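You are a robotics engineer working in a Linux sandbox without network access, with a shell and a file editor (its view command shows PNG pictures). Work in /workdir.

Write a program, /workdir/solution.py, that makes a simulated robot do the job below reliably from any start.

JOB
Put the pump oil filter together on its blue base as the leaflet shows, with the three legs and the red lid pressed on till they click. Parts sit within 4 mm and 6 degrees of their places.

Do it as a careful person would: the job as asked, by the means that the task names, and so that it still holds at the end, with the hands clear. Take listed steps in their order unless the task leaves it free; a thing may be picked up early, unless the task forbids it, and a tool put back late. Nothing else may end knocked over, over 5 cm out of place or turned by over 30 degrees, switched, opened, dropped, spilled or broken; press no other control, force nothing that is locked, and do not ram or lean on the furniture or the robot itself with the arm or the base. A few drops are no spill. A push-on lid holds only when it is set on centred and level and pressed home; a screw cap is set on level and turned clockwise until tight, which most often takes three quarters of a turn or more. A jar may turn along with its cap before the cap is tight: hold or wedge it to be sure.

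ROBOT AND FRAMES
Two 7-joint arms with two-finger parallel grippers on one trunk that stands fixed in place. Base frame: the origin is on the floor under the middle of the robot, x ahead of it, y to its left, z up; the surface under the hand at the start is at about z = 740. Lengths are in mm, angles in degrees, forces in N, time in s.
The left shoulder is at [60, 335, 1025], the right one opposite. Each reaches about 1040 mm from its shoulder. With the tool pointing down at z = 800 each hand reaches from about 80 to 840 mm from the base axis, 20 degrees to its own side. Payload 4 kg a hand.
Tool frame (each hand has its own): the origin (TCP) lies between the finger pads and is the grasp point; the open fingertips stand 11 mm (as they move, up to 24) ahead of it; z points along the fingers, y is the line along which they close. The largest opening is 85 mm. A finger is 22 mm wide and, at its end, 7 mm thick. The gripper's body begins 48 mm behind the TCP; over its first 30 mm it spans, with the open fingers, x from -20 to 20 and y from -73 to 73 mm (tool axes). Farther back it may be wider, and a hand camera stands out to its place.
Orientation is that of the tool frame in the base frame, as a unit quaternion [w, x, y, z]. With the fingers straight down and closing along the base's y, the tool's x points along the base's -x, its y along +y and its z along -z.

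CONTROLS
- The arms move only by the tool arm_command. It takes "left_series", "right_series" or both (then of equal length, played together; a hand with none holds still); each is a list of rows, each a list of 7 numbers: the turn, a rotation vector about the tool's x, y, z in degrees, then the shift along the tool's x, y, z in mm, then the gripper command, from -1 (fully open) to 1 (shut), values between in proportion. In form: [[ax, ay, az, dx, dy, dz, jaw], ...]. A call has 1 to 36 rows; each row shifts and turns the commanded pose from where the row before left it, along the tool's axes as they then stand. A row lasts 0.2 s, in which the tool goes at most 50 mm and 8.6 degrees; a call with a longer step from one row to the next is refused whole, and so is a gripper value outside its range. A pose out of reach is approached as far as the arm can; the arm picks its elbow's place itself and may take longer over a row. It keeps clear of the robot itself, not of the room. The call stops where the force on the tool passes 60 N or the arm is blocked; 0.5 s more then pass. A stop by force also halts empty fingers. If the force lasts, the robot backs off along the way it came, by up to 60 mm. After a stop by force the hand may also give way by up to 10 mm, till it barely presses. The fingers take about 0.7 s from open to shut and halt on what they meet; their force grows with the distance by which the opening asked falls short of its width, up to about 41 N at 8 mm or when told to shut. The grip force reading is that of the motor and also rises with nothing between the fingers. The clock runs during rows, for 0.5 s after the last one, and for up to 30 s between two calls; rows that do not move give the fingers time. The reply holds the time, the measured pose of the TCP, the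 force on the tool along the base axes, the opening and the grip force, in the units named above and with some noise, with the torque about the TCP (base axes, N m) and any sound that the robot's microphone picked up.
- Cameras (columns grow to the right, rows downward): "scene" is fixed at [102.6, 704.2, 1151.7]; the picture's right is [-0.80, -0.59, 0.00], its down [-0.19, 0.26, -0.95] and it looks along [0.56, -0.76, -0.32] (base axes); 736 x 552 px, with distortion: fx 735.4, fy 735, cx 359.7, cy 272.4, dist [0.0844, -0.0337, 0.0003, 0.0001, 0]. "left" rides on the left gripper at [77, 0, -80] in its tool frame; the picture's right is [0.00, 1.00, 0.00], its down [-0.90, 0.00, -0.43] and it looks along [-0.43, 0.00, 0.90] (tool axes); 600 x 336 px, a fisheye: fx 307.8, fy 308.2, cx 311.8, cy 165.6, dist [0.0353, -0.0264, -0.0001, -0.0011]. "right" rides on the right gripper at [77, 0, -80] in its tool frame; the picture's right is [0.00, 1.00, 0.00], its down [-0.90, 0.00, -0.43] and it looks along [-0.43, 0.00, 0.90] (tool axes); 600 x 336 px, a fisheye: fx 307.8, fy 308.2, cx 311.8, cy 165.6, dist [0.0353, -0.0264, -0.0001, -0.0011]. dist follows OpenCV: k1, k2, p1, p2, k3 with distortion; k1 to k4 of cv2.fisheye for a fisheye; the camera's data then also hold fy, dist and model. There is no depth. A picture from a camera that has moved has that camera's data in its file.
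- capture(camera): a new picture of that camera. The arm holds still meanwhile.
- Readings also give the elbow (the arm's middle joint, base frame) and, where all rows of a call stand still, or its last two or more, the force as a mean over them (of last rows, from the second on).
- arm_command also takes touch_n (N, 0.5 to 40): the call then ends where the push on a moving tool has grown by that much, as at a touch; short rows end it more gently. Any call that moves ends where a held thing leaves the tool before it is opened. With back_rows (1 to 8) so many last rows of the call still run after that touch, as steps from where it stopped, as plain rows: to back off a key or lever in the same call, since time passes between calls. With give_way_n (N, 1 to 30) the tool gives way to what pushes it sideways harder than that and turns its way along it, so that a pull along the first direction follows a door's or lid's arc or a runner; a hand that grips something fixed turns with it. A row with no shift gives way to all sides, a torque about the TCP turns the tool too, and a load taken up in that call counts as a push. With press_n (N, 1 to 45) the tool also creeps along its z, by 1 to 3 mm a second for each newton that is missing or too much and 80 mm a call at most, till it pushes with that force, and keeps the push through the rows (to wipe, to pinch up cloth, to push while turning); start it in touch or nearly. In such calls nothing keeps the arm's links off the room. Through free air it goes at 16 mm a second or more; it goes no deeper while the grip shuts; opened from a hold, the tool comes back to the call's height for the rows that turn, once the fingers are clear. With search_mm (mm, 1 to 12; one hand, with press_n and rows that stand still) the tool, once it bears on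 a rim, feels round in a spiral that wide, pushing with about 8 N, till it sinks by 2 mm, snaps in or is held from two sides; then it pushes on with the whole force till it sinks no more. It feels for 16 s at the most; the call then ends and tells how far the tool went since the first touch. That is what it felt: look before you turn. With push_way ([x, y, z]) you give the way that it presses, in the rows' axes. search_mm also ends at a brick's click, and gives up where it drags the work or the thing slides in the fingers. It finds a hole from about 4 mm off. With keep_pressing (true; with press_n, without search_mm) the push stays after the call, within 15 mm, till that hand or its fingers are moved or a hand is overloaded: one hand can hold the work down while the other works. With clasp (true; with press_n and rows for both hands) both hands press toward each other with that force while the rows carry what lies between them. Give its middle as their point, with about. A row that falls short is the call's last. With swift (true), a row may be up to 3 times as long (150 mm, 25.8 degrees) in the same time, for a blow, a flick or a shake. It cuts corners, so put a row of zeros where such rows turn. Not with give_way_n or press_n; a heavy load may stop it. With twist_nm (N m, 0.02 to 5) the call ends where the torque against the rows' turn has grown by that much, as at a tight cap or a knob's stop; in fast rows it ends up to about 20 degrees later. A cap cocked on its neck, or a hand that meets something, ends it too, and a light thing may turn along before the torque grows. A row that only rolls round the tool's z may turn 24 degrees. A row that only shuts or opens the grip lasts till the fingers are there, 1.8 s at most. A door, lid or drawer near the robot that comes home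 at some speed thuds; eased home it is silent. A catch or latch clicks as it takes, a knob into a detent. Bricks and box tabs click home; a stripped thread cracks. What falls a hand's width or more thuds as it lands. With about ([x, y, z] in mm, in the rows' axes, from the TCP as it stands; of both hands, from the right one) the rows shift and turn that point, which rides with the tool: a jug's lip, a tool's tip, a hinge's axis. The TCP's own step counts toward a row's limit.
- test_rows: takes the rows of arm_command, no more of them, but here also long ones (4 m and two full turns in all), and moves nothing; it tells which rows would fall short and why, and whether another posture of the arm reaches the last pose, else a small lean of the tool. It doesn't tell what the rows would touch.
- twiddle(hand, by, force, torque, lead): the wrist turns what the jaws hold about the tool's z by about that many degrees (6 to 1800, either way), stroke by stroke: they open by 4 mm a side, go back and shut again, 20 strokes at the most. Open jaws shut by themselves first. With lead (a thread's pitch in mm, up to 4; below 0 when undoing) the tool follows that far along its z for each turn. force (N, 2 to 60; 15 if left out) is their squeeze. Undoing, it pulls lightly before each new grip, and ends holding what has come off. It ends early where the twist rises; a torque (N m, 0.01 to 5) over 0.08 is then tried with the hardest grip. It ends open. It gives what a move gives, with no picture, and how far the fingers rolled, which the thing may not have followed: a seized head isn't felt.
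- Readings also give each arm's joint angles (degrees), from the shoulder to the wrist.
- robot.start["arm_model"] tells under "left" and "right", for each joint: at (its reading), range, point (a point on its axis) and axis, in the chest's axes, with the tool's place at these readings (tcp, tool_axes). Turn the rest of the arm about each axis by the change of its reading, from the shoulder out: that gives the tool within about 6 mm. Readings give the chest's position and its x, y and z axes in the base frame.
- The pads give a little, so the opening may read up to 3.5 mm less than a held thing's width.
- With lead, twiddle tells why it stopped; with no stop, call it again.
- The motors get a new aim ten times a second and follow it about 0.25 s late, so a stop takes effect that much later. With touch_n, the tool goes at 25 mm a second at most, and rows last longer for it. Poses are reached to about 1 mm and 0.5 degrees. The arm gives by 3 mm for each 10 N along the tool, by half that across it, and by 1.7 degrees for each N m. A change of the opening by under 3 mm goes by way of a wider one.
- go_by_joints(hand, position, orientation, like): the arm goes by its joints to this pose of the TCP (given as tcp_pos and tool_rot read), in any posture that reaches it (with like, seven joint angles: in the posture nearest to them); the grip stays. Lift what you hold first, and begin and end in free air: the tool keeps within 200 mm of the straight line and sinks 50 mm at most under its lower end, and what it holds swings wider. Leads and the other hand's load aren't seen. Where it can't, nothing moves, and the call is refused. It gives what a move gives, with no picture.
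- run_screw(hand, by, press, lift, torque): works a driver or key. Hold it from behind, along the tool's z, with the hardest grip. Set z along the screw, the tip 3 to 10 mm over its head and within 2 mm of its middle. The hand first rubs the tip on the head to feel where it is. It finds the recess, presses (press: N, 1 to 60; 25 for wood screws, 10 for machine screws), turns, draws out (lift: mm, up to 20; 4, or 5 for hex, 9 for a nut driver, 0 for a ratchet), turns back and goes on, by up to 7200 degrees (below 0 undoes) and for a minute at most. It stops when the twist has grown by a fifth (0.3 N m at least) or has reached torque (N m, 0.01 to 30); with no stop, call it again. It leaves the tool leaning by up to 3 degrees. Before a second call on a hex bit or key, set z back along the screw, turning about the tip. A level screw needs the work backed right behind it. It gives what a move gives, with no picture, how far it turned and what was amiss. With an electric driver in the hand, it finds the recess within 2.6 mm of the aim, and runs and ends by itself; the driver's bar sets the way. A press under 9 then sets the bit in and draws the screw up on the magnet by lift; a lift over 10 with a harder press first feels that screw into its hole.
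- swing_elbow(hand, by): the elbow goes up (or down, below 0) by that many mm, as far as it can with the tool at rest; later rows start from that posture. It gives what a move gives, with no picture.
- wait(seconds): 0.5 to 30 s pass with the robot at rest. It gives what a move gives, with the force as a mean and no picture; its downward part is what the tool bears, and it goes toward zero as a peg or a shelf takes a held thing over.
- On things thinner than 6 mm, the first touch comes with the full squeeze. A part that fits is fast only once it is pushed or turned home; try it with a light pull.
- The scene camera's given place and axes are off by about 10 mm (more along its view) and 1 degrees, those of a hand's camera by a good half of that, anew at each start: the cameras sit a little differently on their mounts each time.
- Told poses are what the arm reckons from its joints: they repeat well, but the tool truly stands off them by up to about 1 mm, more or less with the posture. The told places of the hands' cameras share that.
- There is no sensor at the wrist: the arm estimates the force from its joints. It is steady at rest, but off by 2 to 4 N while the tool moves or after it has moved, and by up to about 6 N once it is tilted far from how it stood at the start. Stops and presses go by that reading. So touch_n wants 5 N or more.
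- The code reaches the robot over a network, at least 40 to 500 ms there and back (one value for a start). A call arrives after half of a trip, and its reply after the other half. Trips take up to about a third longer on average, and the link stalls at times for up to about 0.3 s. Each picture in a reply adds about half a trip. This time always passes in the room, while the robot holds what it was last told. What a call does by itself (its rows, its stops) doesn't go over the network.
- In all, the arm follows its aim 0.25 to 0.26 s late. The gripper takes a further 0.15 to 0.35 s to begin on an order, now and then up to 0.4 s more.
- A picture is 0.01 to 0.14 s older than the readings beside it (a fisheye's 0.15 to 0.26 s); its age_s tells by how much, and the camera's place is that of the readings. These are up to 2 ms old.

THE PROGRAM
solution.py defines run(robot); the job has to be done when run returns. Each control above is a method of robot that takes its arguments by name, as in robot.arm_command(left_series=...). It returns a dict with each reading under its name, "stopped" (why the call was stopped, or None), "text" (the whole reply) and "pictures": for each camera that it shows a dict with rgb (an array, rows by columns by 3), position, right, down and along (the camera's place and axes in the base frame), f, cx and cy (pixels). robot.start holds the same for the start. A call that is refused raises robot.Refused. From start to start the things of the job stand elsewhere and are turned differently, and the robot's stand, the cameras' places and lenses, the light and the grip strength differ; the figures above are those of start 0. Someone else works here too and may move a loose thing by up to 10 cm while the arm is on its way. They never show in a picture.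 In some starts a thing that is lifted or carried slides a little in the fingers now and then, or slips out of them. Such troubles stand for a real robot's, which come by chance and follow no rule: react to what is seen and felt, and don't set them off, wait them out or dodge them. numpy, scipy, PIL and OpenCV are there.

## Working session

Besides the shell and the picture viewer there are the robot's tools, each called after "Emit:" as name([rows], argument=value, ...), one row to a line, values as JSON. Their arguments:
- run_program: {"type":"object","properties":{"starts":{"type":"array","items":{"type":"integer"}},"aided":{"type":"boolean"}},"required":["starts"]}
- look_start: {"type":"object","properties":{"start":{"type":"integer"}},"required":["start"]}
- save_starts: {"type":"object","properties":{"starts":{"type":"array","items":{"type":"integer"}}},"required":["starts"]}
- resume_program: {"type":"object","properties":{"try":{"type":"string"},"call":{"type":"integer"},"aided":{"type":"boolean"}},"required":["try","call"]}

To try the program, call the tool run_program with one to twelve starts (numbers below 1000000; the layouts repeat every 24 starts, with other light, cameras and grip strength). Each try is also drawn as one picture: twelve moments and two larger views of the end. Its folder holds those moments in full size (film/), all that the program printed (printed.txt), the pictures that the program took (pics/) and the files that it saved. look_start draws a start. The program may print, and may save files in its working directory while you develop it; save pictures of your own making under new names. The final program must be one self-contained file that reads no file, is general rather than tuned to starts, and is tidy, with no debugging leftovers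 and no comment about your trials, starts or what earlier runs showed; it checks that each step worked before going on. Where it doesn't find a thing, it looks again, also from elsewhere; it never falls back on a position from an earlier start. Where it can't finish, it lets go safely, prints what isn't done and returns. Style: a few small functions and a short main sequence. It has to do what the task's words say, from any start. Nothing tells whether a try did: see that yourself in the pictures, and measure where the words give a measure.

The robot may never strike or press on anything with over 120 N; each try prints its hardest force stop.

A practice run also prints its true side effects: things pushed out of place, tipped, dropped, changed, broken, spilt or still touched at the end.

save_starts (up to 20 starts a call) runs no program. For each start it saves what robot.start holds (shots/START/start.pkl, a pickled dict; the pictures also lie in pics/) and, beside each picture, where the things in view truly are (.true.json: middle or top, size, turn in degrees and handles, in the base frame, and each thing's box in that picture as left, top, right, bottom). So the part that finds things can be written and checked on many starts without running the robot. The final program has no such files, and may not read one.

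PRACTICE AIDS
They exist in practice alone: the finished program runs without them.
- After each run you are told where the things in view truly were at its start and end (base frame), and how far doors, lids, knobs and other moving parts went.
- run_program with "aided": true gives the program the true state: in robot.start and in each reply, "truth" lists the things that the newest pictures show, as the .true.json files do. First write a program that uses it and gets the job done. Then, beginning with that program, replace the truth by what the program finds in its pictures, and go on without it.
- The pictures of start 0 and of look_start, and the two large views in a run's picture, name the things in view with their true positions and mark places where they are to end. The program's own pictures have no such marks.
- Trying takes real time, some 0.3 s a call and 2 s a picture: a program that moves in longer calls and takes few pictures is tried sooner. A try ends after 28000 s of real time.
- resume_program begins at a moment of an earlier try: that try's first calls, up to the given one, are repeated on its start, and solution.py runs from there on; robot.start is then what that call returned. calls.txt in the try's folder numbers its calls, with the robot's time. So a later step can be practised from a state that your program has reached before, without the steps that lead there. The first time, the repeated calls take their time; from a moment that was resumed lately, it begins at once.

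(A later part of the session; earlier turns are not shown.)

Emit:
run_program(starts=[1,0], aided=true)

```text
start 1: the program ran to its end; ended at 471 s after 210 calls; force stops 0; side effects: none; picture: runs/012_start1/film.png
truly, at the start (base frame, mm): filter base middle [629.0, -27.0, 753.0], turned -68.0 degrees; catch beaker middle [415.0, 213.0, 779.0], turned 2.0 degrees; cup bracket middle [559.0, 163.0, 744.0], turned 8.0 degrees; filter cup middle [661.0, -250.0, 783.0], turned 178.0 degrees; brass strainer middle [733.0, -348.0, 745.0], turned -47.0 degrees; paper cartridge middle [587.0, -162.0, 766.0], turned 3.0 degrees; spreader disc middle [487.0, -201.0, 745.0], turned -75.0 degrees; oil funnel middle [625.0, 349.0, 768.0], turned -149.0 degrees; stand leg middle [731.0, 280.0, 813.0], turned 90.0 degrees; stand leg middle [731.0, 235.0, 813.0], turned 90.0 degrees; stand leg middle [731.0, 190.0, 813.0], turned 90.0 degrees; filter lid middle [463.0, -73.0, 754.0], turned 95.0 degrees
truly, at the end (base frame, mm): filter base middle [629.0, -27.0, 753.0], turned -67.0 degrees; catch beaker middle [616.0, -33.0, 790.0], turned -1.0 degrees; cup bracket middle [633.0, -25.0, 861.0], turned -67.0 degrees; filter cup middle [616.0, -32.0, 886.0], turned -171.0 degrees; brass strainer middle [614.0, -33.0, 852.0], turned -42.0 degrees; paper cartridge middle [615.0, -32.0, 883.0], turned 5.0 degrees; spreader disc middle [614.0, -32.0, 914.0], turned -72.0 degrees; oil funnel middle [615.0, -33.0, 957.0], turned -157.0 degrees; stand leg middle [570.0, 9.0, 812.0], turned 84.0 degrees; stand leg middle [673.0, -9.0, 812.0], turned 62.0 degrees; stand leg middle [613.0, -94.0, 812.0], turned 76.0 degrees; filter lid middle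 [616.0, -32.0, 934.0], turned 87.0 degrees; tall stator middle [526.0, -550.0, 752.0], turned -90.0 degrees; tall rotor middle [576.0, -450.0, 752.0], turned -90.0 degrees; short stator middle [626.0, -550.0, 748.0], turned -90.0 degrees; short rotor middle [676.0, -450.0, 748.0], turned -90.0 degrees
210: The filter is put together.

start 0: the program ran to its end; ended at 453 s after 219 calls; force stops 0; side effects: none; picture: runs/012_start0/film.png
truly, at the start (base frame, mm): filter base middle [632.0, -47.0, 753.0], turned -158.0 degrees; catch beaker middle [589.0, 201.0, 779.0], turned -76.0 degrees; cup bracket middle [427.0, -50.0, 744.0], turned 146.0 degrees; filter cup middle [736.0, -202.0, 783.0], turned 88.0 degrees; brass strainer middle [458.0, 179.0, 745.0], turned -114.0 degrees; paper cartridge middle [654.0, -189.0, 766.0], turned 92.0 degrees; spreader disc middle [411.0, -192.0, 745.0], turned -12.0 degrees; oil funnel middle [489.0, -70.0, 768.0], turned -11.0 degrees; stand leg middle [731.0, 280.0, 813.0], turned 90.0 degrees; stand leg middle [731.0, 235.0, 813.0], turned 90.0 degrees; stand leg middle [731.0, 190.0, 813.0], turned 90.0 degrees; filter lid middle [534.0, -244.0, 754.0], turned -176.0 degrees; tall rotor middle [576.0, -450.0, 752.0], turned -90.0 degrees
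truly, at the end (base frame, mm): filter base middle [632.0, -47.0, 753.0], turned -158.0 degrees; catch beaker middle [627.0, -33.0, 790.0], turned -76.0 degrees; cup bracket middle [427.0, -50.0, 744.0], turned 146.0 degrees; filter cup middle [736.0, -202.0, 783.0], turned 88.0 degrees; brass strainer middle [458.0, 179.0, 745.0], turned -114.0 degrees; paper cartridge middle [654.0, -189.0, 766.0], turned 92.0 degrees; spreader disc middle [411.0, -192.0, 745.0], turned -12.0 degrees; oil funnel middle [489.0, -70.0, 768.0], turned -11.0 degrees; stand leg middle [731.0, 280.0, 813.0], turned 90.0 degrees; stand leg middle [731.0, 235.0, 813.0], turned 90.0 degrees; stand leg middle [627.0, 151.0, 748.0], turned 98.0 degrees; filter lid middle [534.0, -244.0, 754.0], turned -176.0 degrees; tall stator middle [526.0, -550.0, 752.0], turned -90.0 degrees; tall rotor middle [576.0, -450.0, 752.0], turned -90.0 degrees; short stator middle [626.0, -550.0, 748.0], turned -90.0 degrees; short rotor middle [676.0, -450.0, 748.0], turned -90.0 degrees
59: the leg slipped out
73: there is no way to take the leg
89: there is no way to take the leg
105: there is no way to take the leg
121: there is no way to take the leg
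137: there is no way to take the leg
153: there is no way to take the leg
169: there is no way to take the leg
185: there is no way to take the leg
201: there is no way to take the leg
219: Not done: leg, leg, leg, bracket, cup, strainer, cartridge, spreader, lid, funnel
```

```bash
cd /workdir; grep -v "^ *[0-9]* *[0-9.]*   [lr] " runs/012_start1/log.txt | tail -n +15 | cut -c1-170
```

```text
 32   75.1 detect 0.84 strainer@[ 733.3 -349.   740. ] t0.0 ERR[ 0.3 -1.   0. ] t0
 32   75.1 detect 0.83 cartridge@[ 587.  -161.9  740. ] t0.0 ERR[ 0.  0. -0.] t0
 32   75.1 detect 0.89 spreader@[ 487.  -200.6  740. ] t0.0 ERR[-0.   0.4 -0. ] t0
 32   75.1 detect 0.83 lid@[463.  -72.3 740. ] t0.0 ERR[-0.   0.7 -0. ] t0
 32   75.1 detect 0.79 funnel@[625.1 349.6 740. ] t0.0 ERR[ 0.1  0.6 -0. ] t0
 32   75.1 == PLAN beaker left grasp [-2.8  0.  73.3] lean 8 head -45 seat
 34  100.3   swing [105.0, -372.0, 1441.0] [-38   9 -21  97   3  75  16]
 36  104.0 recheck 0.87 beaker@[413.3 213.8 740. ] t0.0 ERR[-1.7  0.8  0. ] t0 moved [-0.4  0.3  0. ]
 39  109.2 recheck 0.83 beaker@[412.6 214.  740. ] t0.0 ERR[-2.4  1.   0. ] t0 moved [-0.6  0.2  0. ]
 42  117.9 in_fingers 0.84 beaker@[615.6 -32.2 778.7] t0.1 ERR[-0.4  0.8  0.7] t0 moved [-0.1 -0.3  0.2]
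 42  117.9 recheck 0.86 base@[614.8 -32.  740. ] t0.0 ERR[-0.8  0.6 -0. ] t0 moved [-0.5  0.3  0. ]
 44  123.1 lower True off [0.3 0.2 0.1]
 49  129.0 recheck 0.73 base@[615.  -31.9 740. ] t0.0 ERR[-0.6  0.6 -0. ] t0 moved [ 0.2  0.1 -0. ]
 49  129.0 INSPECT True True False beaker@[615.4 -32.5 751.9] t0.2 ERR[-0.7  0.4  0.8] t0 off [ 0.4 -0.6  0.9]
 49  129.0 == PLAN leg left grasp [-3.3  0.  89.3] lean 8 head 23 seat
 51  134.6 recheck 0.89 leg@[730.3 189.6 752. ] t0.0 ERR[-0.7 -0.4 -0. ] t0 moved [-0.3 -0.7  0. ]
 54  140.3 recheck 0.84 leg@[730.  189.4 752. ] t0.0 ERR[-1.  -0.6 -0. ] t0 moved [-0.3 -0.2  0. ]
 57  150.4 in_fingers 0.66 leg@[611.7 -94.4 791.8] t0.2 ERR[-1.4 -0.5 -0.2] t0 moved [ 0.1 -0.1 -0. ]
 57  150.4 recheck 0.86 base@[615.  -32.4 740. ] t0.0 ERR[-0.6  0.2 -0. ] t0 moved [ 0.  -0.5  0. ]
 59  156.4 lower True off [-0.1  0.1  1. ]
 65  165.8 recheck 0.83 base@[615.  -31.9 740. ] t0.0 ERR[-0.6  0.6 -0. ] t0 moved [0.  0.5 0. ]
 65  165.8 INSPECT True True True leg@[612.1 -93.9 751.4] t0.1 ERR[-0.8  0.   0.4] t0 off [-0.3 -0.1  0.4]
 65  165.8 == PLAN leg left grasp [-3.3  0.  89.3] lean 8 head 35 seat
 67  169.9 recheck 0.94 leg@[730.4 234.5 752. ] t0.0 ERR[-0.6 -0.5  0. ] t0 moved [-0.1 -0.9  0. ]
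 70  175.4 recheck 0.89 leg@[730.1 234.2 752. ] t0.0 ERR[-0.9 -0.8  0. ] t0 moved [-0.3 -0.2  0. ]
 73  183.4 in_fingers 0.62 leg@[671.7  -7.9 792.3] t0.2 ERR[-1.5  0.   0.3] t0 moved [ 0.  -0.1 -0. ]
 73  183.4 recheck 0.86 base@[615.1 -32.2 740. ] t0.0 ERR[-0.5  0.3 -0. ] t0 moved [ 0.1 -0.3  0. ]
 75  189.7 lower True off [-1.  -0.2 -0.1]
 80  195.5 recheck 0.80 base@[614.6 -32.7 740. ] t0.0 ERR[-1. -0. -0.] t0 moved [-0.5 -0.5 -0. ]
 80  195.5 INSPECT True True True leg@[671.8  -9.2 750.8] t0.0 ERR[-1.2 -0.1 -0.2] t0 off [ 0.  -0.5 -0.2]
 80  195.5 == PLAN leg left grasp [ 0.  0. 88.] lean 0 head 0 seat
 82  199.5 recheck 0.97 leg@[730.  279.8 752. ] t0.0 ERR[-1.  -0.2  0. ] t0 moved [-0.3 -0.5  0. ]
 85  204.8 recheck 0.86 leg@[729.8 279.6 752. ] t0.0 ERR[-1.2 -0.4  0. ] t0 moved [-0.2 -0.2  0. ]
 88  213.1 in_fingers 0.71 leg@[568.7   8.7 790.9] t0.1 ERR[-1.2  0.7 -0.1] t0 moved [ 0.  -0.1 -0. ]
 88  213.1 recheck 0.85 base@[615.  -32.6 740. ] t0.0 ERR[-0.6 -0.1 -0. ] t0 moved [0.4 0.  0. ]
 90  219.1 lower True off [-0.8  0.6  0.1]
 95  224.7 recheck 0.82 base@[614.9 -32.4 740. ] t0.0 ERR[-0.7  0.2 -0. ] t0 moved [-0.1  0.3  0. ]
 95  224.7 INSPECT True True True leg@[569.1   9.5 752.1] t0.2 ERR[-0.8  0.4  1.1] t0 off [0.  0.1 1.1]
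 95  224.7 == PLAN bracket left grasp [-47.1 -22.   25.3] lean 0 head 33 seat
 97  229.2 recheck 0.88 bracket@[560.8 145.3 740. ] t0.0 ERR[-0.5  0.1 -0. ] t0 moved [ 0.1 -0.5  0. ]
100  234.5 recheck 0.87 bracket@[560.6 145.1 740. ] t0.0 ERR[-0.8 -0.1 -0. ] t0 moved [-0.2 -0.2  0. ]
103  241.9 in_fingers 0.88 bracket@[615.1 -32.9 898.7] t0.2 ERR[-1.3 -0.   1.4] t0 moved [-0.3 -0.6  0.3]
103  241.9 recheck 0.81 base@[615.1 -31.8 740. ] t0.0 ERR[-0.5  0.7 -0. ] t0 moved [ 0.3  0.6 -0. ]
105  248.1 lower True off [-0.  -0.1 -0.4]
110  253.8 recheck 0.62 base@[615.4 -32.4 740. ] t0.0 ERR[-0.2  0.1 -0. ] t0 moved [ 0.2 -0.7  0. ]
110  253.8 INSPECT True True False bracket@[615.5 -32.4 856.1] t0.2 ERR[-1.  -0.5 -0.1] t0 off [ 0.1  0.1 -0.9]
110  253.8 == PLAN cup right grasp [ 0.   0.  78.1] lean 0 head -44 seat
112  259.9   swing [114.0, 348.9, 1441.8] [-14   8   7  97  -1  75  20]
114  264.0 recheck 0.83 cup@[ 660.9 -249.7  740. ] t0.0 ERR[-0.1  0.3 -0. ] t0 moved [-0.2  0.5  0. ]
117  269.6 recheck 0.77 cup@[ 660.9 -249.4  740. ] t0.0 ERR[-0.1  0.6 -0. ] t0 moved [-0.   0.3  0. ]
121  280.3 in_fingers 0.81 cup@[615.1 -32.4 886.7] t0.2 ERR[-0.8  0.7 -0.3] t0 moved [-0.1  0.   0.2]
121  280.3 recheck 0.87 base@[615.7 -32.5 740. ] t0.0 ERR[ 0.1  0.  -0. ] t0 moved [ 0.4 -0.1 -0. ]
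123  286.9 lower True off [ 0.7 -0.1  1.5]
128  292.7 recheck 0.88 base@[615.8 -32.5 740. ] t0.0 ERR[ 0.2  0.  -0. ] t0 moved [ 0.1  0.  -0. ]
128  292.7 INSPECT True True False cup@[616.8 -32.6 844.1] t0.1 ERR[-0.2  0.3  1.1] t0 off [ 0.6 -0.4  2. ]
128  292.7 == PLAN strainer right grasp [ 0.  0. 25.] lean 0 head -0 seat
130  297.9 recheck 0.85 strainer@[ 732.2 -348.7  740. ] t0.0 ERR[-0.8 -0.7  0. ] t0 moved [-1.1  0.3 -0. ]
133  303.3 recheck 0.81 strainer@[ 731.4 -348.5  740. ] t0.0 ERR[-1.6 -0.5 -0. ] t0 moved [-0.8  0.2 -0. ]
137  315.4 in_fingers 0.71 strainer@[616.1 -33.1 954. ] t0.3 ERR[-0.9 -0.1 -0.1] t0 moved [ 0.1 -0.  -0.1]
137  315.4 recheck 0.90 base@[616.  -32.5 740. ] t0.0 ERR[ 0.4  0.  -0. ] t0 moved [ 0.2 -0.   0. ]
139  320.5 lower True off [-0.3  0.1 -0.2]
144  326.3 recheck 0.91 base@[615.8 -32.5 740. ] t0.0 ERR[ 0.2  0.1 -0. ] t0 moved [-0.2  0.1 -0. ]
144  326.3 INSPECT True True False strainer@[617.3 -32.5 848.3] t0.1 ERR[0.3 0.5 1.2] t0 off [0.7 0.  0.2]
144  326.3 == PLAN cartridge right grasp [-3.1  0.  61.3] lean 8 head 14 seat
146  330.5 recheck 0.80 cartridge@[ 587.  -162.2  740. ] t0.0 ERR[ 0.  -0.2  0. ] t0 moved [ 0.  -0.3  0. ]
149  336.2 recheck 0.73 cartridge@[ 586.2 -162.4  740. ] t0.0 ERR[-0.7 -0.4  0. ] t0 moved [-0.8 -0.1  0. ]
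152  344.9 in_fingers 0.72 cartridge@[617.3 -33.5 955.3] t0.3 ERR[-0.7 -0.6  0.2] t0 moved [0.1 0.  0.2]
152  344.9 recheck 0.86 base@[616.1 -32.4 740. ] t0.0 ERR[ 0.4  0.1 -0. ] t0 moved [ 0.2  0.  -0. ]
154  352.2 lower True off [-0.1 -0.4  0.7]
159  358.0 recheck 0.88 base@[616.  -32.4 740. ] t0.0 ERR[ 0.4  0.2 -0. ] t0 moved [-0.   0.1 -0. ]
159  358.0 INSPECT True True False cartridge@[618.2 -32.3 858.6] t0.7 ERR[0.9 0.5 1.3] t0 off [1.6 0.1 0.5]
159  358.0 == PLAN spreader right grasp [ 0.  0. 25.] lean 0 head 13 seat
161  362.8 recheck 0.84 spreader@[ 486.4 -200.8  740. ] t0.0 ERR[-0.5  0.2 -0. ] t0 moved [-0.6 -0.2 -0. ]
164  368.2 recheck 0.80 spreader@[ 485.6 -200.7  740. ] t0.0 ERR[-1.4  0.3 -0. ] t0 moved [-0.8  0.1 -0. ]
167  378.2 in_fingers 0.75 spreader@[615.9 -32.1 955.1] t0.1 ERR[-1.1 -0.1  0.1] t0 moved [-0.  -0.  -0.1]
167  378.2 recheck 0.92 base@[616.4 -32.7 740. ] t0.0 ERR[ 0.8 -0.1 -0. ] t0 moved [ 0.4 -0.3  0. ]
169  383.1 lower True off [ 0.7 -0.1 -0.6]
174  389.0 recheck 0.92 base@[616.  -32.4 740. ] t0.0 ERR[ 0.4  0.2 -0. ] t0 moved [-0.4  0.3 -0. ]
174  389.0 INSPECT True True False spreader@[617.2 -32.1 909.3] t0.2 ERR[ 0.2 -0.1  0.3] t0 off [ 0.2  0.3 -0.7]
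174  389.0 == PLAN lid right grasp [ 0.  0. 21.] lean 0 head 49 seat
176  393.8 recheck 0.86 lid@[462.9 -72.8 740. ] t0.0 ERR[-0.2  0.2 -0. ] t0 moved [-0.2 -0.5 -0. ]
179  399.5 recheck 0.79 lid@[462.5 -73.3 740. ] t0.0 ERR[-0.5 -0.3 -0. ] t0 moved [-0.4 -0.5 -0. ]
182  409.0 in_fingers 0.79 lid@[615.6 -32.8 954.6] t0.2 ERR[-0.4 -0.8 -0.5] t0 moved [0. 0. 0.]
182  409.0 recheck 0.93 base@[615.9 -32.6 740. ] t0.0 ERR[ 0.3 -0.  -0. ] t0 moved [-0.  -0.2  0. ]
184  415.1 lower True off [-0.3 -0.5  0.1]
190  424.7 recheck 0.92 base@[616.  -32.6 740. ] t0.0 ERR[ 0.4 -0.1 -0. ] t0 moved [ 0.1 -0.   0. ]
190  424.7 INSPECT True True True lid@[615.5 -32.5 920.8] t0.8 ERR[-0.5 -0.6  0.4] t0 off [-1.6 -0.  -0.3]
190  424.7 == PLAN funnel left grasp [-2.7  0.  61.1] lean 8 head 2 seat
192  430.6   swing [107.9, -366.9, 1441.1] [-33   8 -15  97   2  75  17]
194  434.4 recheck 0.89 funnel@[623.8 348.7 740. ] t0.0 ERR[-1.2 -0.3 -0. ] t0 moved [-1.3 -0.9 -0. ]
197  439.7 recheck 0.91 funnel@[623.8 348.7 740. ] t0.0 ERR[-1.2 -0.3 -0. ] t0 moved [-0. -0.  0.]
201  452.6 in_fingers 0.85 funnel@[614.9 -34.1 973. ] t0.7 ERR[-1.6 -0.5 -0. ] t0 moved [ 0.  -0.3  0.1]
201  452.6 recheck 0.89 base@[615.3 -32.3 740. ] t0.0 ERR[-0.3  0.3 -0. ] t0 moved [-0.7  0.4  0. ]
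203  459.1 lower True off [-1.   0.6 -0.3]
208  464.8 recheck 0.90 base@[615.5 -32.  740. ] t0.0 ERR[-0.1  0.6 -0. ] t0 moved [0.2 0.3 0. ]
208  464.8 INSPECT True True False funnel@[615.2 -32.1 929.7] t0.8 ERR[-0.4  0.6  0.6] t0 off [ 0.2 -0.  -0.1]
210  470.8   swing [116.1, 342.1, 1442.1] [-6  8 15 98 -2 75 22]
210  470.8 !! The filter is put together.
210  470.8 cpu 38.655747237
```

```bash
cd /workdir; sed -n '/PLAN leg/,$p' runs/012_start0/log.txt | head -45 | cut -c1-190; tail -1 runs/012_start0/log.txt; ls runs/012_start0 runs/012_start0/pics | head -30
```

```text
 49  113.3 == PLAN leg left grasp [-3.3  0.  89.3] lean 8 head -47 seat
 50  116.8   l take.travel 8  [727.4 193.  934.6] F [ 0.3 -1.5  0.2] gap 28.1 q [  4  54 -16  44   9  77  33]  
 51  116.8 recheck 0.81 leg@[730.  190.8 752. ] t0.0 ERR[-1.   0.8  0. ] t0 moved [0.6 0.4 0. ]
 52  118.3   l shift.take 4  [727.2 192.9 885.6] F [-0.5  0.6  0.7] gap 28.1 q [  4  55 -16  50   9  70  32]  
 53  121.3   l shift.take 12 {'touch_n': 8} [727.9 193.6 841.2] F [ 0.3 -0.3  0.1] gap 28.1 q [  3  58 -15  53   9  64  32]  
 54  121.3 recheck 0.76 leg@[729.7 190.9 752. ] t0.0 ERR[-1.3  0.9  0. ] t0 moved [-0.2  0.2  0. ]
 55  122.6   l take.grip 1  [728.  193.5 841.6] F [0.1 0.  0.1] gap 15.7 q [  3  58 -15  53   9  64  32]  
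 56  125.9   l bring.travel 34  [671.  115.9 872.3] F [ 0.7 -1.1  0.2] gap 0.0 q [ 11  50 -14  63   9  60  21] STOP stopped in row 14 (left hand): the held thing left the tool; the comma 
 58  127.2   l shift.grip 1  [670.5 116.3 871.6] F [-0.1  0.  -0.3] gap 28.1 q [ 11  50 -14  63   9  60  21]  
 59  128.9   l shift.rise 6  [670.5 115.7 941.4] F [-0.7 -0.3  0. ] gap 28.1 q [ 11  47 -15  57   8  70  22]  
 59  128.9 !! the leg slipped out
 60  131.9   l overview.look_from 12  [ 470.1  220.2 1040. ] F [-0.1  0.8 -0.1] gap 85.3 q [ 12  10  -6  97   5  63 -20]  
 62  134.0   l overview.look_from 7  [ 600.8  199.7 1040.8] F [0.3 0.6 0. ] gap 85.3 q [ 14  19  -4  90  11  48 -24]  
 64  136.0   l overview.look_from 7  [ 739.8  199.6 1039.9] F [-0.2  0.9  0.2] gap 85.3 q [ 12  37  -4  60  10  58 -17]  
 66  139.5   l make_way.park 14  [ 400.9  451.  1050.3] F [ 0.4 -0.4 -0.9] gap 85.3 q [-20   8   0  97   0  75  20]  
 67  140.4   swing [111.8, 355.0, 1442.1] [-20   8   0  97   0  75  20]
 68  142.9   r overview.look_from 10  [ 470.1 -219.9 1039.8] F [0.7 0.  0.9] gap 85.3 q [-21  15 -49  96  17  65 -32]  
 70  145.0   r overview.look_from 7  [ 600.1 -200.  1039.5] F [ 1.6  1.3 -1.1] gap 85.3 q [-10  24 -41  89  33  53 -40]  
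 72  147.1   r overview.look_from 7  [ 739.9 -200.5 1040.7] F [0.4 0.  0.7] gap 85.3 q [ -4  41 -37  60  37  64 -32]  
 73  147.1 recheck 0.86 base@[626.3 -32.9 740. ] t0.0 ERR[-0.4  0.6 -0. ] t0 moved [-0.6  0.4  0. ]
 73  147.1 recheck 0.87 rack@[730.3 235.2 740. ] t0.0 moved [-0.  -0.5  0. ]
 73  147.1 recheck 0.24 leg@[733.4 193.5 752. ] t0.0 ERR[  2.4 -41.5   0. ] t0 moved [ 3.6  2.6 -0. ]
 73  147.1 detect 0.74 leg@[583. 142. 748.] t90.0 ERR[15.8  1.3  3. ] t90
 73  147.1 recheck 0.68 leg@[729.9 235.4 752. ] t0.0 ERR[-1.1  0.4  0. ] t0 moved [-0.6 -0.1  0. ]
 73  147.1 recheck 0.73 leg@[730.5 280.3 752. ] t0.0 ERR[-0.5  0.3  0. ] t0 moved [ 0.2 -0.3  0. ]
 73  147.1 recheck 0.83 bracket@[437.1 -35.3 740. ] t0.0 ERR[ 0.  -0.1  0. ] t0 moved [ 0.2 -0.3  0. ]
 73  147.1 recheck 0.84 cup@[ 736.3 -201.4  740. ] t0.0 ERR[ 0.3  0.6 -0. ] t0 moved [ 0.1 -0.4 -0. ]
 73  147.1 recheck 0.86 strainer@[457.6 179.5 740. ] t0.0 ERR[-0.4  0.6  0. ] t0 moved [ 0.1 -0.2  0. ]
 73  147.1 recheck 0.78 cartridge@[ 653.2 -188.9  740. ] t0.0 ERR[-0.8  0.   0. ] t0 moved [-0.  -0.3  0. ]
 73  147.1 recheck 0.87 spreader@[ 411.  -192.1  740. ] t0.0 ERR[ 0.  -0.1 -0. ] t0 moved [-0.  -0.2 -0. ]
 73  147.1 recheck 0.84 lid@[ 533.8 -244.5  740. ] t0.0 ERR[-0.2 -0.5  0. ] t0 moved [ 0.1 -0.3  0. ]
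 73  147.1 recheck 0.82 funnel@[488.4 -69.4 740. ] t0.0 ERR[-0.6  0.6 -0. ] t0 moved [ 0.1 -0.1 -0. ]
 73  147.1 !! there is no way to take the leg
 74  162.6   r make_way.park 14  [ 400.1 -450.7 1048.8] F [-0.5  0.4 -1.9] gap 85.3 q [-61  13 -50  97  10  75   9]  
 75  164.4   swing [105.1, -374.0, 1440.9] [-39   9 -22  97   3  74  16]
 76  167.0   l overview.look_from 10  [ 470.5  219.7 1040.2] F [0.4 1.3 0. ] gap 85.3 q [  6  11 -14  97   6  63 -21]  
 78  169.0   l overview.look_from 7  [ 599.6  199.3 1040.2] F [ 0.4  1.6 -1.1] gap 85.3 q [ 10  19 -11  90  15  48 -27]  
 80  171.1   l overview.look_from 7  [ 740.3  200.7 1040.2] F [0.7 0.3 0. ] gap 85.3 q [  8  38 -12  60  16  59 -21]  
 82  174.6   l make_way.park 14  [ 400.3  449.7 1049.3] F [ 0.  -0.3 -0.2] gap 85.3 q [-28   8  -9  97   1  75  18]  
 83  175.4   swing [109.0, 362.0, 1441.0] [-28   8  -9  97   1  75  18]
 84  178.0   r overview.look_from 10  [ 470.8 -219.6 1039.3] F [ 2.4  1.9 -0.9] gap 85.3 q [ -9  13 -32  96  12  64 -27]  
 86  180.1   r overview.look_from 7  [ 600.5 -199.8 1040.5] F [-0.2 -0.4 -1.8] gap 85.3 q [ -2  21 -27  90  24  50 -34]  
 88  182.3   r overview.look_from 7  [ 739.4 -200.8 1038.9] F [-0.3  0.7 -1.3] gap 85.3 q [  2  39 -24  60  25  61 -26]  
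 89  182.3 recheck 0.86 base@[626.1 -32.7 740. ] t0.0 ERR[-0.6  0.8  0. ] t0 moved [-0.1  0.2  0. ]
 89  182.3 recheck 0.82 rack@[730.1 235.4 740. ] t0.0 moved [-0.2  0.2  0. ]
219  453.1 cpu 128.576419354
runs/012_start0:
calls.txt
dev.pkl
film
film.png
log.txt
pics
printed.txt
solution.py

runs/012_start0/pics:
000_left.json
000_left.png
000_right.json
000_right.png
000_scene.json
000_scene.png
006_left.json
006_left.png
008_left.json
008_left.png
010_left.json
010_left.png
013_left.json
013_left.png
015_left.json
015_left.png
018_left.json
018_left.png
020_left.json
```

```bash
cd /workdir && ls && wc -l src/*.py && cat src/geo.py src/shapes.py
```

```text
build.sh
dev.py
ed.py
exp_common.py
m1.py
m2.py
pics
runs
sheet.py
shots
slips.py
solution.py
src
start0
t1.py
t2.py
t3.py
t4.py
t5.py
t6.py
t6b.py
t7.py
t8.py
tmp
vis0.py
   81 src/a_motion.py
  107 src/a_task.py
   63 src/geo.py
   63 src/log.py
  191 src/move.py
  263 src/see.py
  136 src/shapes.py
  351 src/task.py
 1255 total
from collections import namedtuple
from functools import cache
from itertools import product

import cv2
import numpy as np
from numpy.linalg import inv, norm
from scipy import ndimage
from scipy.optimize import least_squares
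from scipy.spatial import cKDTree
from scipy.spatial.transform import Rotation

TABLE = 740.0


# ---------------------------------------------------------------- poses

def pose(p=(0, 0, 0), turn=(0, 0, 0)):
    """4 x 4 pose from a place and a rotation vector in degrees."""
    T = np.eye(4)
    T[:3, :3] = cv2.Rodrigues(np.radians(np.array(turn, float)))[0]
    T[:3, 3] = p
    return T


def turn_of(T):
    return Rotation.from_matrix(T[:3, :3]).as_rotvec(degrees=True)


def at(T, points):
    return np.asarray(points) @ T[:3, :3].T + T[:3, 3]


def up(height):
    return pose((0, 0, height))


def spin(angle):
    return pose(turn=(0, 0, angle))


def tip_over(angle):
    return pose(turn=(0, angle, 0))


def wrap(angle):
    return (angle + 180) % 360 - 180


def angle_between(a, b):
    return np.degrees(np.arctan2(norm(np.cross(a, b)), a @ b))


def circle(radius, start=0, end=360, count=48):
    a = np.radians(np.linspace(start, end, count, endpoint=end - start < 360))
    return radius * np.c_[np.cos(a), np.sin(a)]


def lifted(xy, z):
    return np.c_[xy, np.broadcast_to(z, len(xy))]


FLIP = pose(turn=(180, 0, 0))


# ---------------------------------------------------------------- the kit

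def raster(*outlines):
    """Test for lying well inside the outlines (even-odd rule)."""
    image = np.zeros((1024, 1024), np.uint8)
    cv2.fillPoly(image, [np.round(o * 4 + 512).astype(np.int32) for o in outlines], 1)
    image = cv2.erode(image, np.ones((5, 5))) > 0
    return lambda a, b: image[tuple(np.clip(c * 4 + 512.5, 0, 1023).astype(int) for c in (b, a))]


def strokes(starts, ends, spacing=3.0):
    """Evenly spread points on straight lines, and the lines' directions there."""
    length = norm(ends - starts, axis=1)
    total = np.cumsum(length)
    s = np.arange(spacing / 2, total[-1], spacing)
    i = np.searchsorted(total, s)
    way = (ends - starts)[i] / length[i, None]
    return ends[i] - (total[i] - s)[:, None] * way, way


class Lathe:
    """Turned piece: a profile of (radius, height) corners, from the foot outward and up."""

    def __init__(self, *profile, centre=(0, 0), clear=False):
        self.profile, self.centre, self.clear = np.array(profile, float), np.array([*centre, 0.0]), clear
        self.filled = raster(np.r_[self.profile, self.profile[::-1] * (-1, 1)] if profile[0][0] == 0 else self.profile)
        rings = [(circle(r, count=int(10 + 1.6 * r)), r, z) for r, z in profile if r]
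        self.points = np.vstack([lifted(c, z) for c, r, z in rings]) + self.centre
        self.ways = np.vstack([lifted(c[:, ::-1] * (-1, 1) / r, 0) for c, r, z in rings])

    def holds(self, P):
        return self.filled(np.hypot(P[..., 0] - self.centre[0], P[..., 1] - self.centre[1]), P[..., 2])

    def edges(self, eye):
        e, lines = eye - self.centre, []
        for (r0, z0), (r1, z1) in zip(self.profile, self.profile[1:]):
            c = (r0 + (r1 - r0) / max(z1 - z0, 1e-3) * (e[2] - z0)) / (np.hypot(*e[:2]) + 1e-6)
            if z1 > z0 + 3 and abs(c) < 1:
                for a in np.arctan2(e[1], e[0]) + np.arccos(c) * np.array([-1, 1]):
                    lines.append([(r * np.cos(a), r * np.sin(a), z) for r, z in ((r0, z0), (r1, z1))])
        if not lines:
            return self.points, self.ways
        points, ways = strokes(*(np.array(lines) + self.centre).transpose(1, 0, 2))
        return np.r_[self.points, points], np.r_[self.ways, ways]


class Plate:
    """Flat piece: an outline, and any holes, drawn up from the foot."""
    clear = False

    def __init__(self, height, *outlines):
        self.height, self.filled = height, raster(*outlines)
        corners = [lifted(o, z) for o in outlines for z in (0, height)]
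        self.points, self.ways = strokes(np.vstack(corners), np.vstack([np.roll(c, -1, 0) for c in corners]))

    def holds(self, P):
        return self.filled(P[..., 0], P[..., 1]) & (abs(P[..., 2] - self.height / 2) < self.height / 2 - 0.3)

    def edges(self, eye):
        return self.points, self.ways


def box(x0, x1, y0, y1):
    return np.array([(x0, y0), (x1, y0), (x1, y1), (x0, y1)], float)


def disc(height):
    return Lathe((5, 0), (22, 0), (22, height), (6.8, height), (5, height - 2))


def bracket_outline():
    pieces = []
    for a, b in zip(PIN_ANGLES, (*PIN_ANGLES[1:], PIN_ANGLES[0] + 360)):
        pieces += [at(spin(a), lifted(circle(13, -88, 88, 15) + (62, 0), 0))[:, :2], circle(36, a + 23.5, b - 23.5, 16)]
    return np.vstack(pieces)


PIN_ANGLES = (-25, 90, 205)
PINS = [at(spin(a), (62, 0, 0))[:2] for a in PIN_ANGLES]
RACK_PINS = [(0, -45), (0, 0), (0, 45)]
SOCKET = (0, -105)
SHAPES = dict(
    base=[Plate(10.2, box(-74.8, 74.8, -52.6, 82.1)), Lathe((32.9, 10), (32.9, 14.5), (28.3, 14.5), (28.3, 10)),
          *[Lathe((0, 10), (3, 10), (3, 27), (0, 27), centre=p) for p in PINS]],
    rack=[Plate(12.2, box(-28, 28, -134.8, 65.2)), Lathe((15, 12), (15, 32), (6.5, 32), (6.5, 12), centre=SOCKET),
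          *[Lathe((0, 12), (3, 12), (3, 28), (0, 28), centre=p) for p in RACK_PINS]],
    bracket=[Plate(9, bracket_outline(), circle(28), *[circle(4.8, count=12) + p for p in PINS])],
    beaker=[Lathe((0, 0), (27.7, 0), (27.7, 78.3), (25, 78.3), (25, 3.5), (0, 3.5))],
    leg=[Lathe((0, 0), (8, 1), (8, 105.8), (4, 105.8), (4, 119), (2, 122), (0, 122))],
    cup=[Lathe((26.5, 23), (30.2, 23), (30.2, 26.5), (26.5, 26.5)), Lathe((0, 4), (4, 4), (4, 76), (0, 80)),
         Lathe((0, 0), (26.8, 3), (27, 86), (24, 86), (0, 4), clear=True)],
    strainer=[disc(10)], cartridge=[disc(52.2)], spreader=[disc(10)],
    lid=[Lathe((0, 9), (27, 9), (27, 0), (29.9, 0), (29.9, 13), (12, 13), (12, 28), (8.6, 28), (6.5, 26), (0, 9))],
    funnel=[Lathe((3.5, 0), (4.7, 0), (5.5, 19.3), (10, 19.3), (10, 23), (28.1, 45.4), (28.1, 56), (26.4, 56),
                  (26.4, 45.4), (3.5, 21))])


# Colour against the table's wood (brightness, red - green, yellow - blue), then its spread.
TINTS = dict(base=(-.43, -.32, -.62, .3, .13, .2), rack=(.12, -.12, -.26, .25, .05, .08),
             bracket=(-.71, -.11, -.27, .25, .06, .1), beaker=(-.2, -.07, -.15, .3, .04, .07),
             leg=(-.14, -.09, -.21, .3, .05, .09), cup=(-.3, .06, .3, .25, .06, .14),
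             strainer=(-.4, .11, .57, .4, .08, .18), cartridge=(-.03, -.05, -.08, .25, .03, .06),
             spreader=(-.45, -.5, -.14, .3, .2, .14), lid=(-.45, .65, .17, .35, .22, .16),
             funnel=(-.81, .45, .66, .35, .13, .2))
# The mirror-like legs and the clear cup show only so much of their outlines.
FAINT = dict(leg=0.77, cup=0.83)
# The tilts at which a part can come to rest.
TILTS = dict(beaker=(0, 90, 180), leg=(0, 90), cup=(0, 93, 180), cartridge=(0, 90), funnel=(0, 63, 180))
ROUND = set(SHAPES) - {'base', 'rack', 'bracket'}


def filling(piece, spacing):
    low, high = piece.points.min(0), piece.points.max(0)
    points = np.mgrid[tuple(slice(a + 0.5, b, spacing) for a, b in zip(low, high))].reshape(3, -1).T
    return points[piece.holds(points)]


BODIES = {name: np.vstack([(0, 0, 0), *[np.r_[p.points, filling(p, 2)] for p in pieces]])
          for name, pieces in SHAPES.items()}
CORES = {name: np.random.default_rng(0).choice(filling(pieces[0], 1.3), 5000) for name, pieces in SHAPES.items()}


def middle(name, T):
    return at(T, CORES[name].mean(0))


def tilt_of(T):
    return angle_between(T[:3, 2], np.array([0, 0, 1]))


def resting(name, tilt):
    """The pose of a part that rests on the table at that tilt, with its middle over the origin."""
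    T = tip_over(tilt)
    return pose((*-middle(name, T)[:2], TABLE - at(T, BODIES[name])[:, 2].min())) @ T
```

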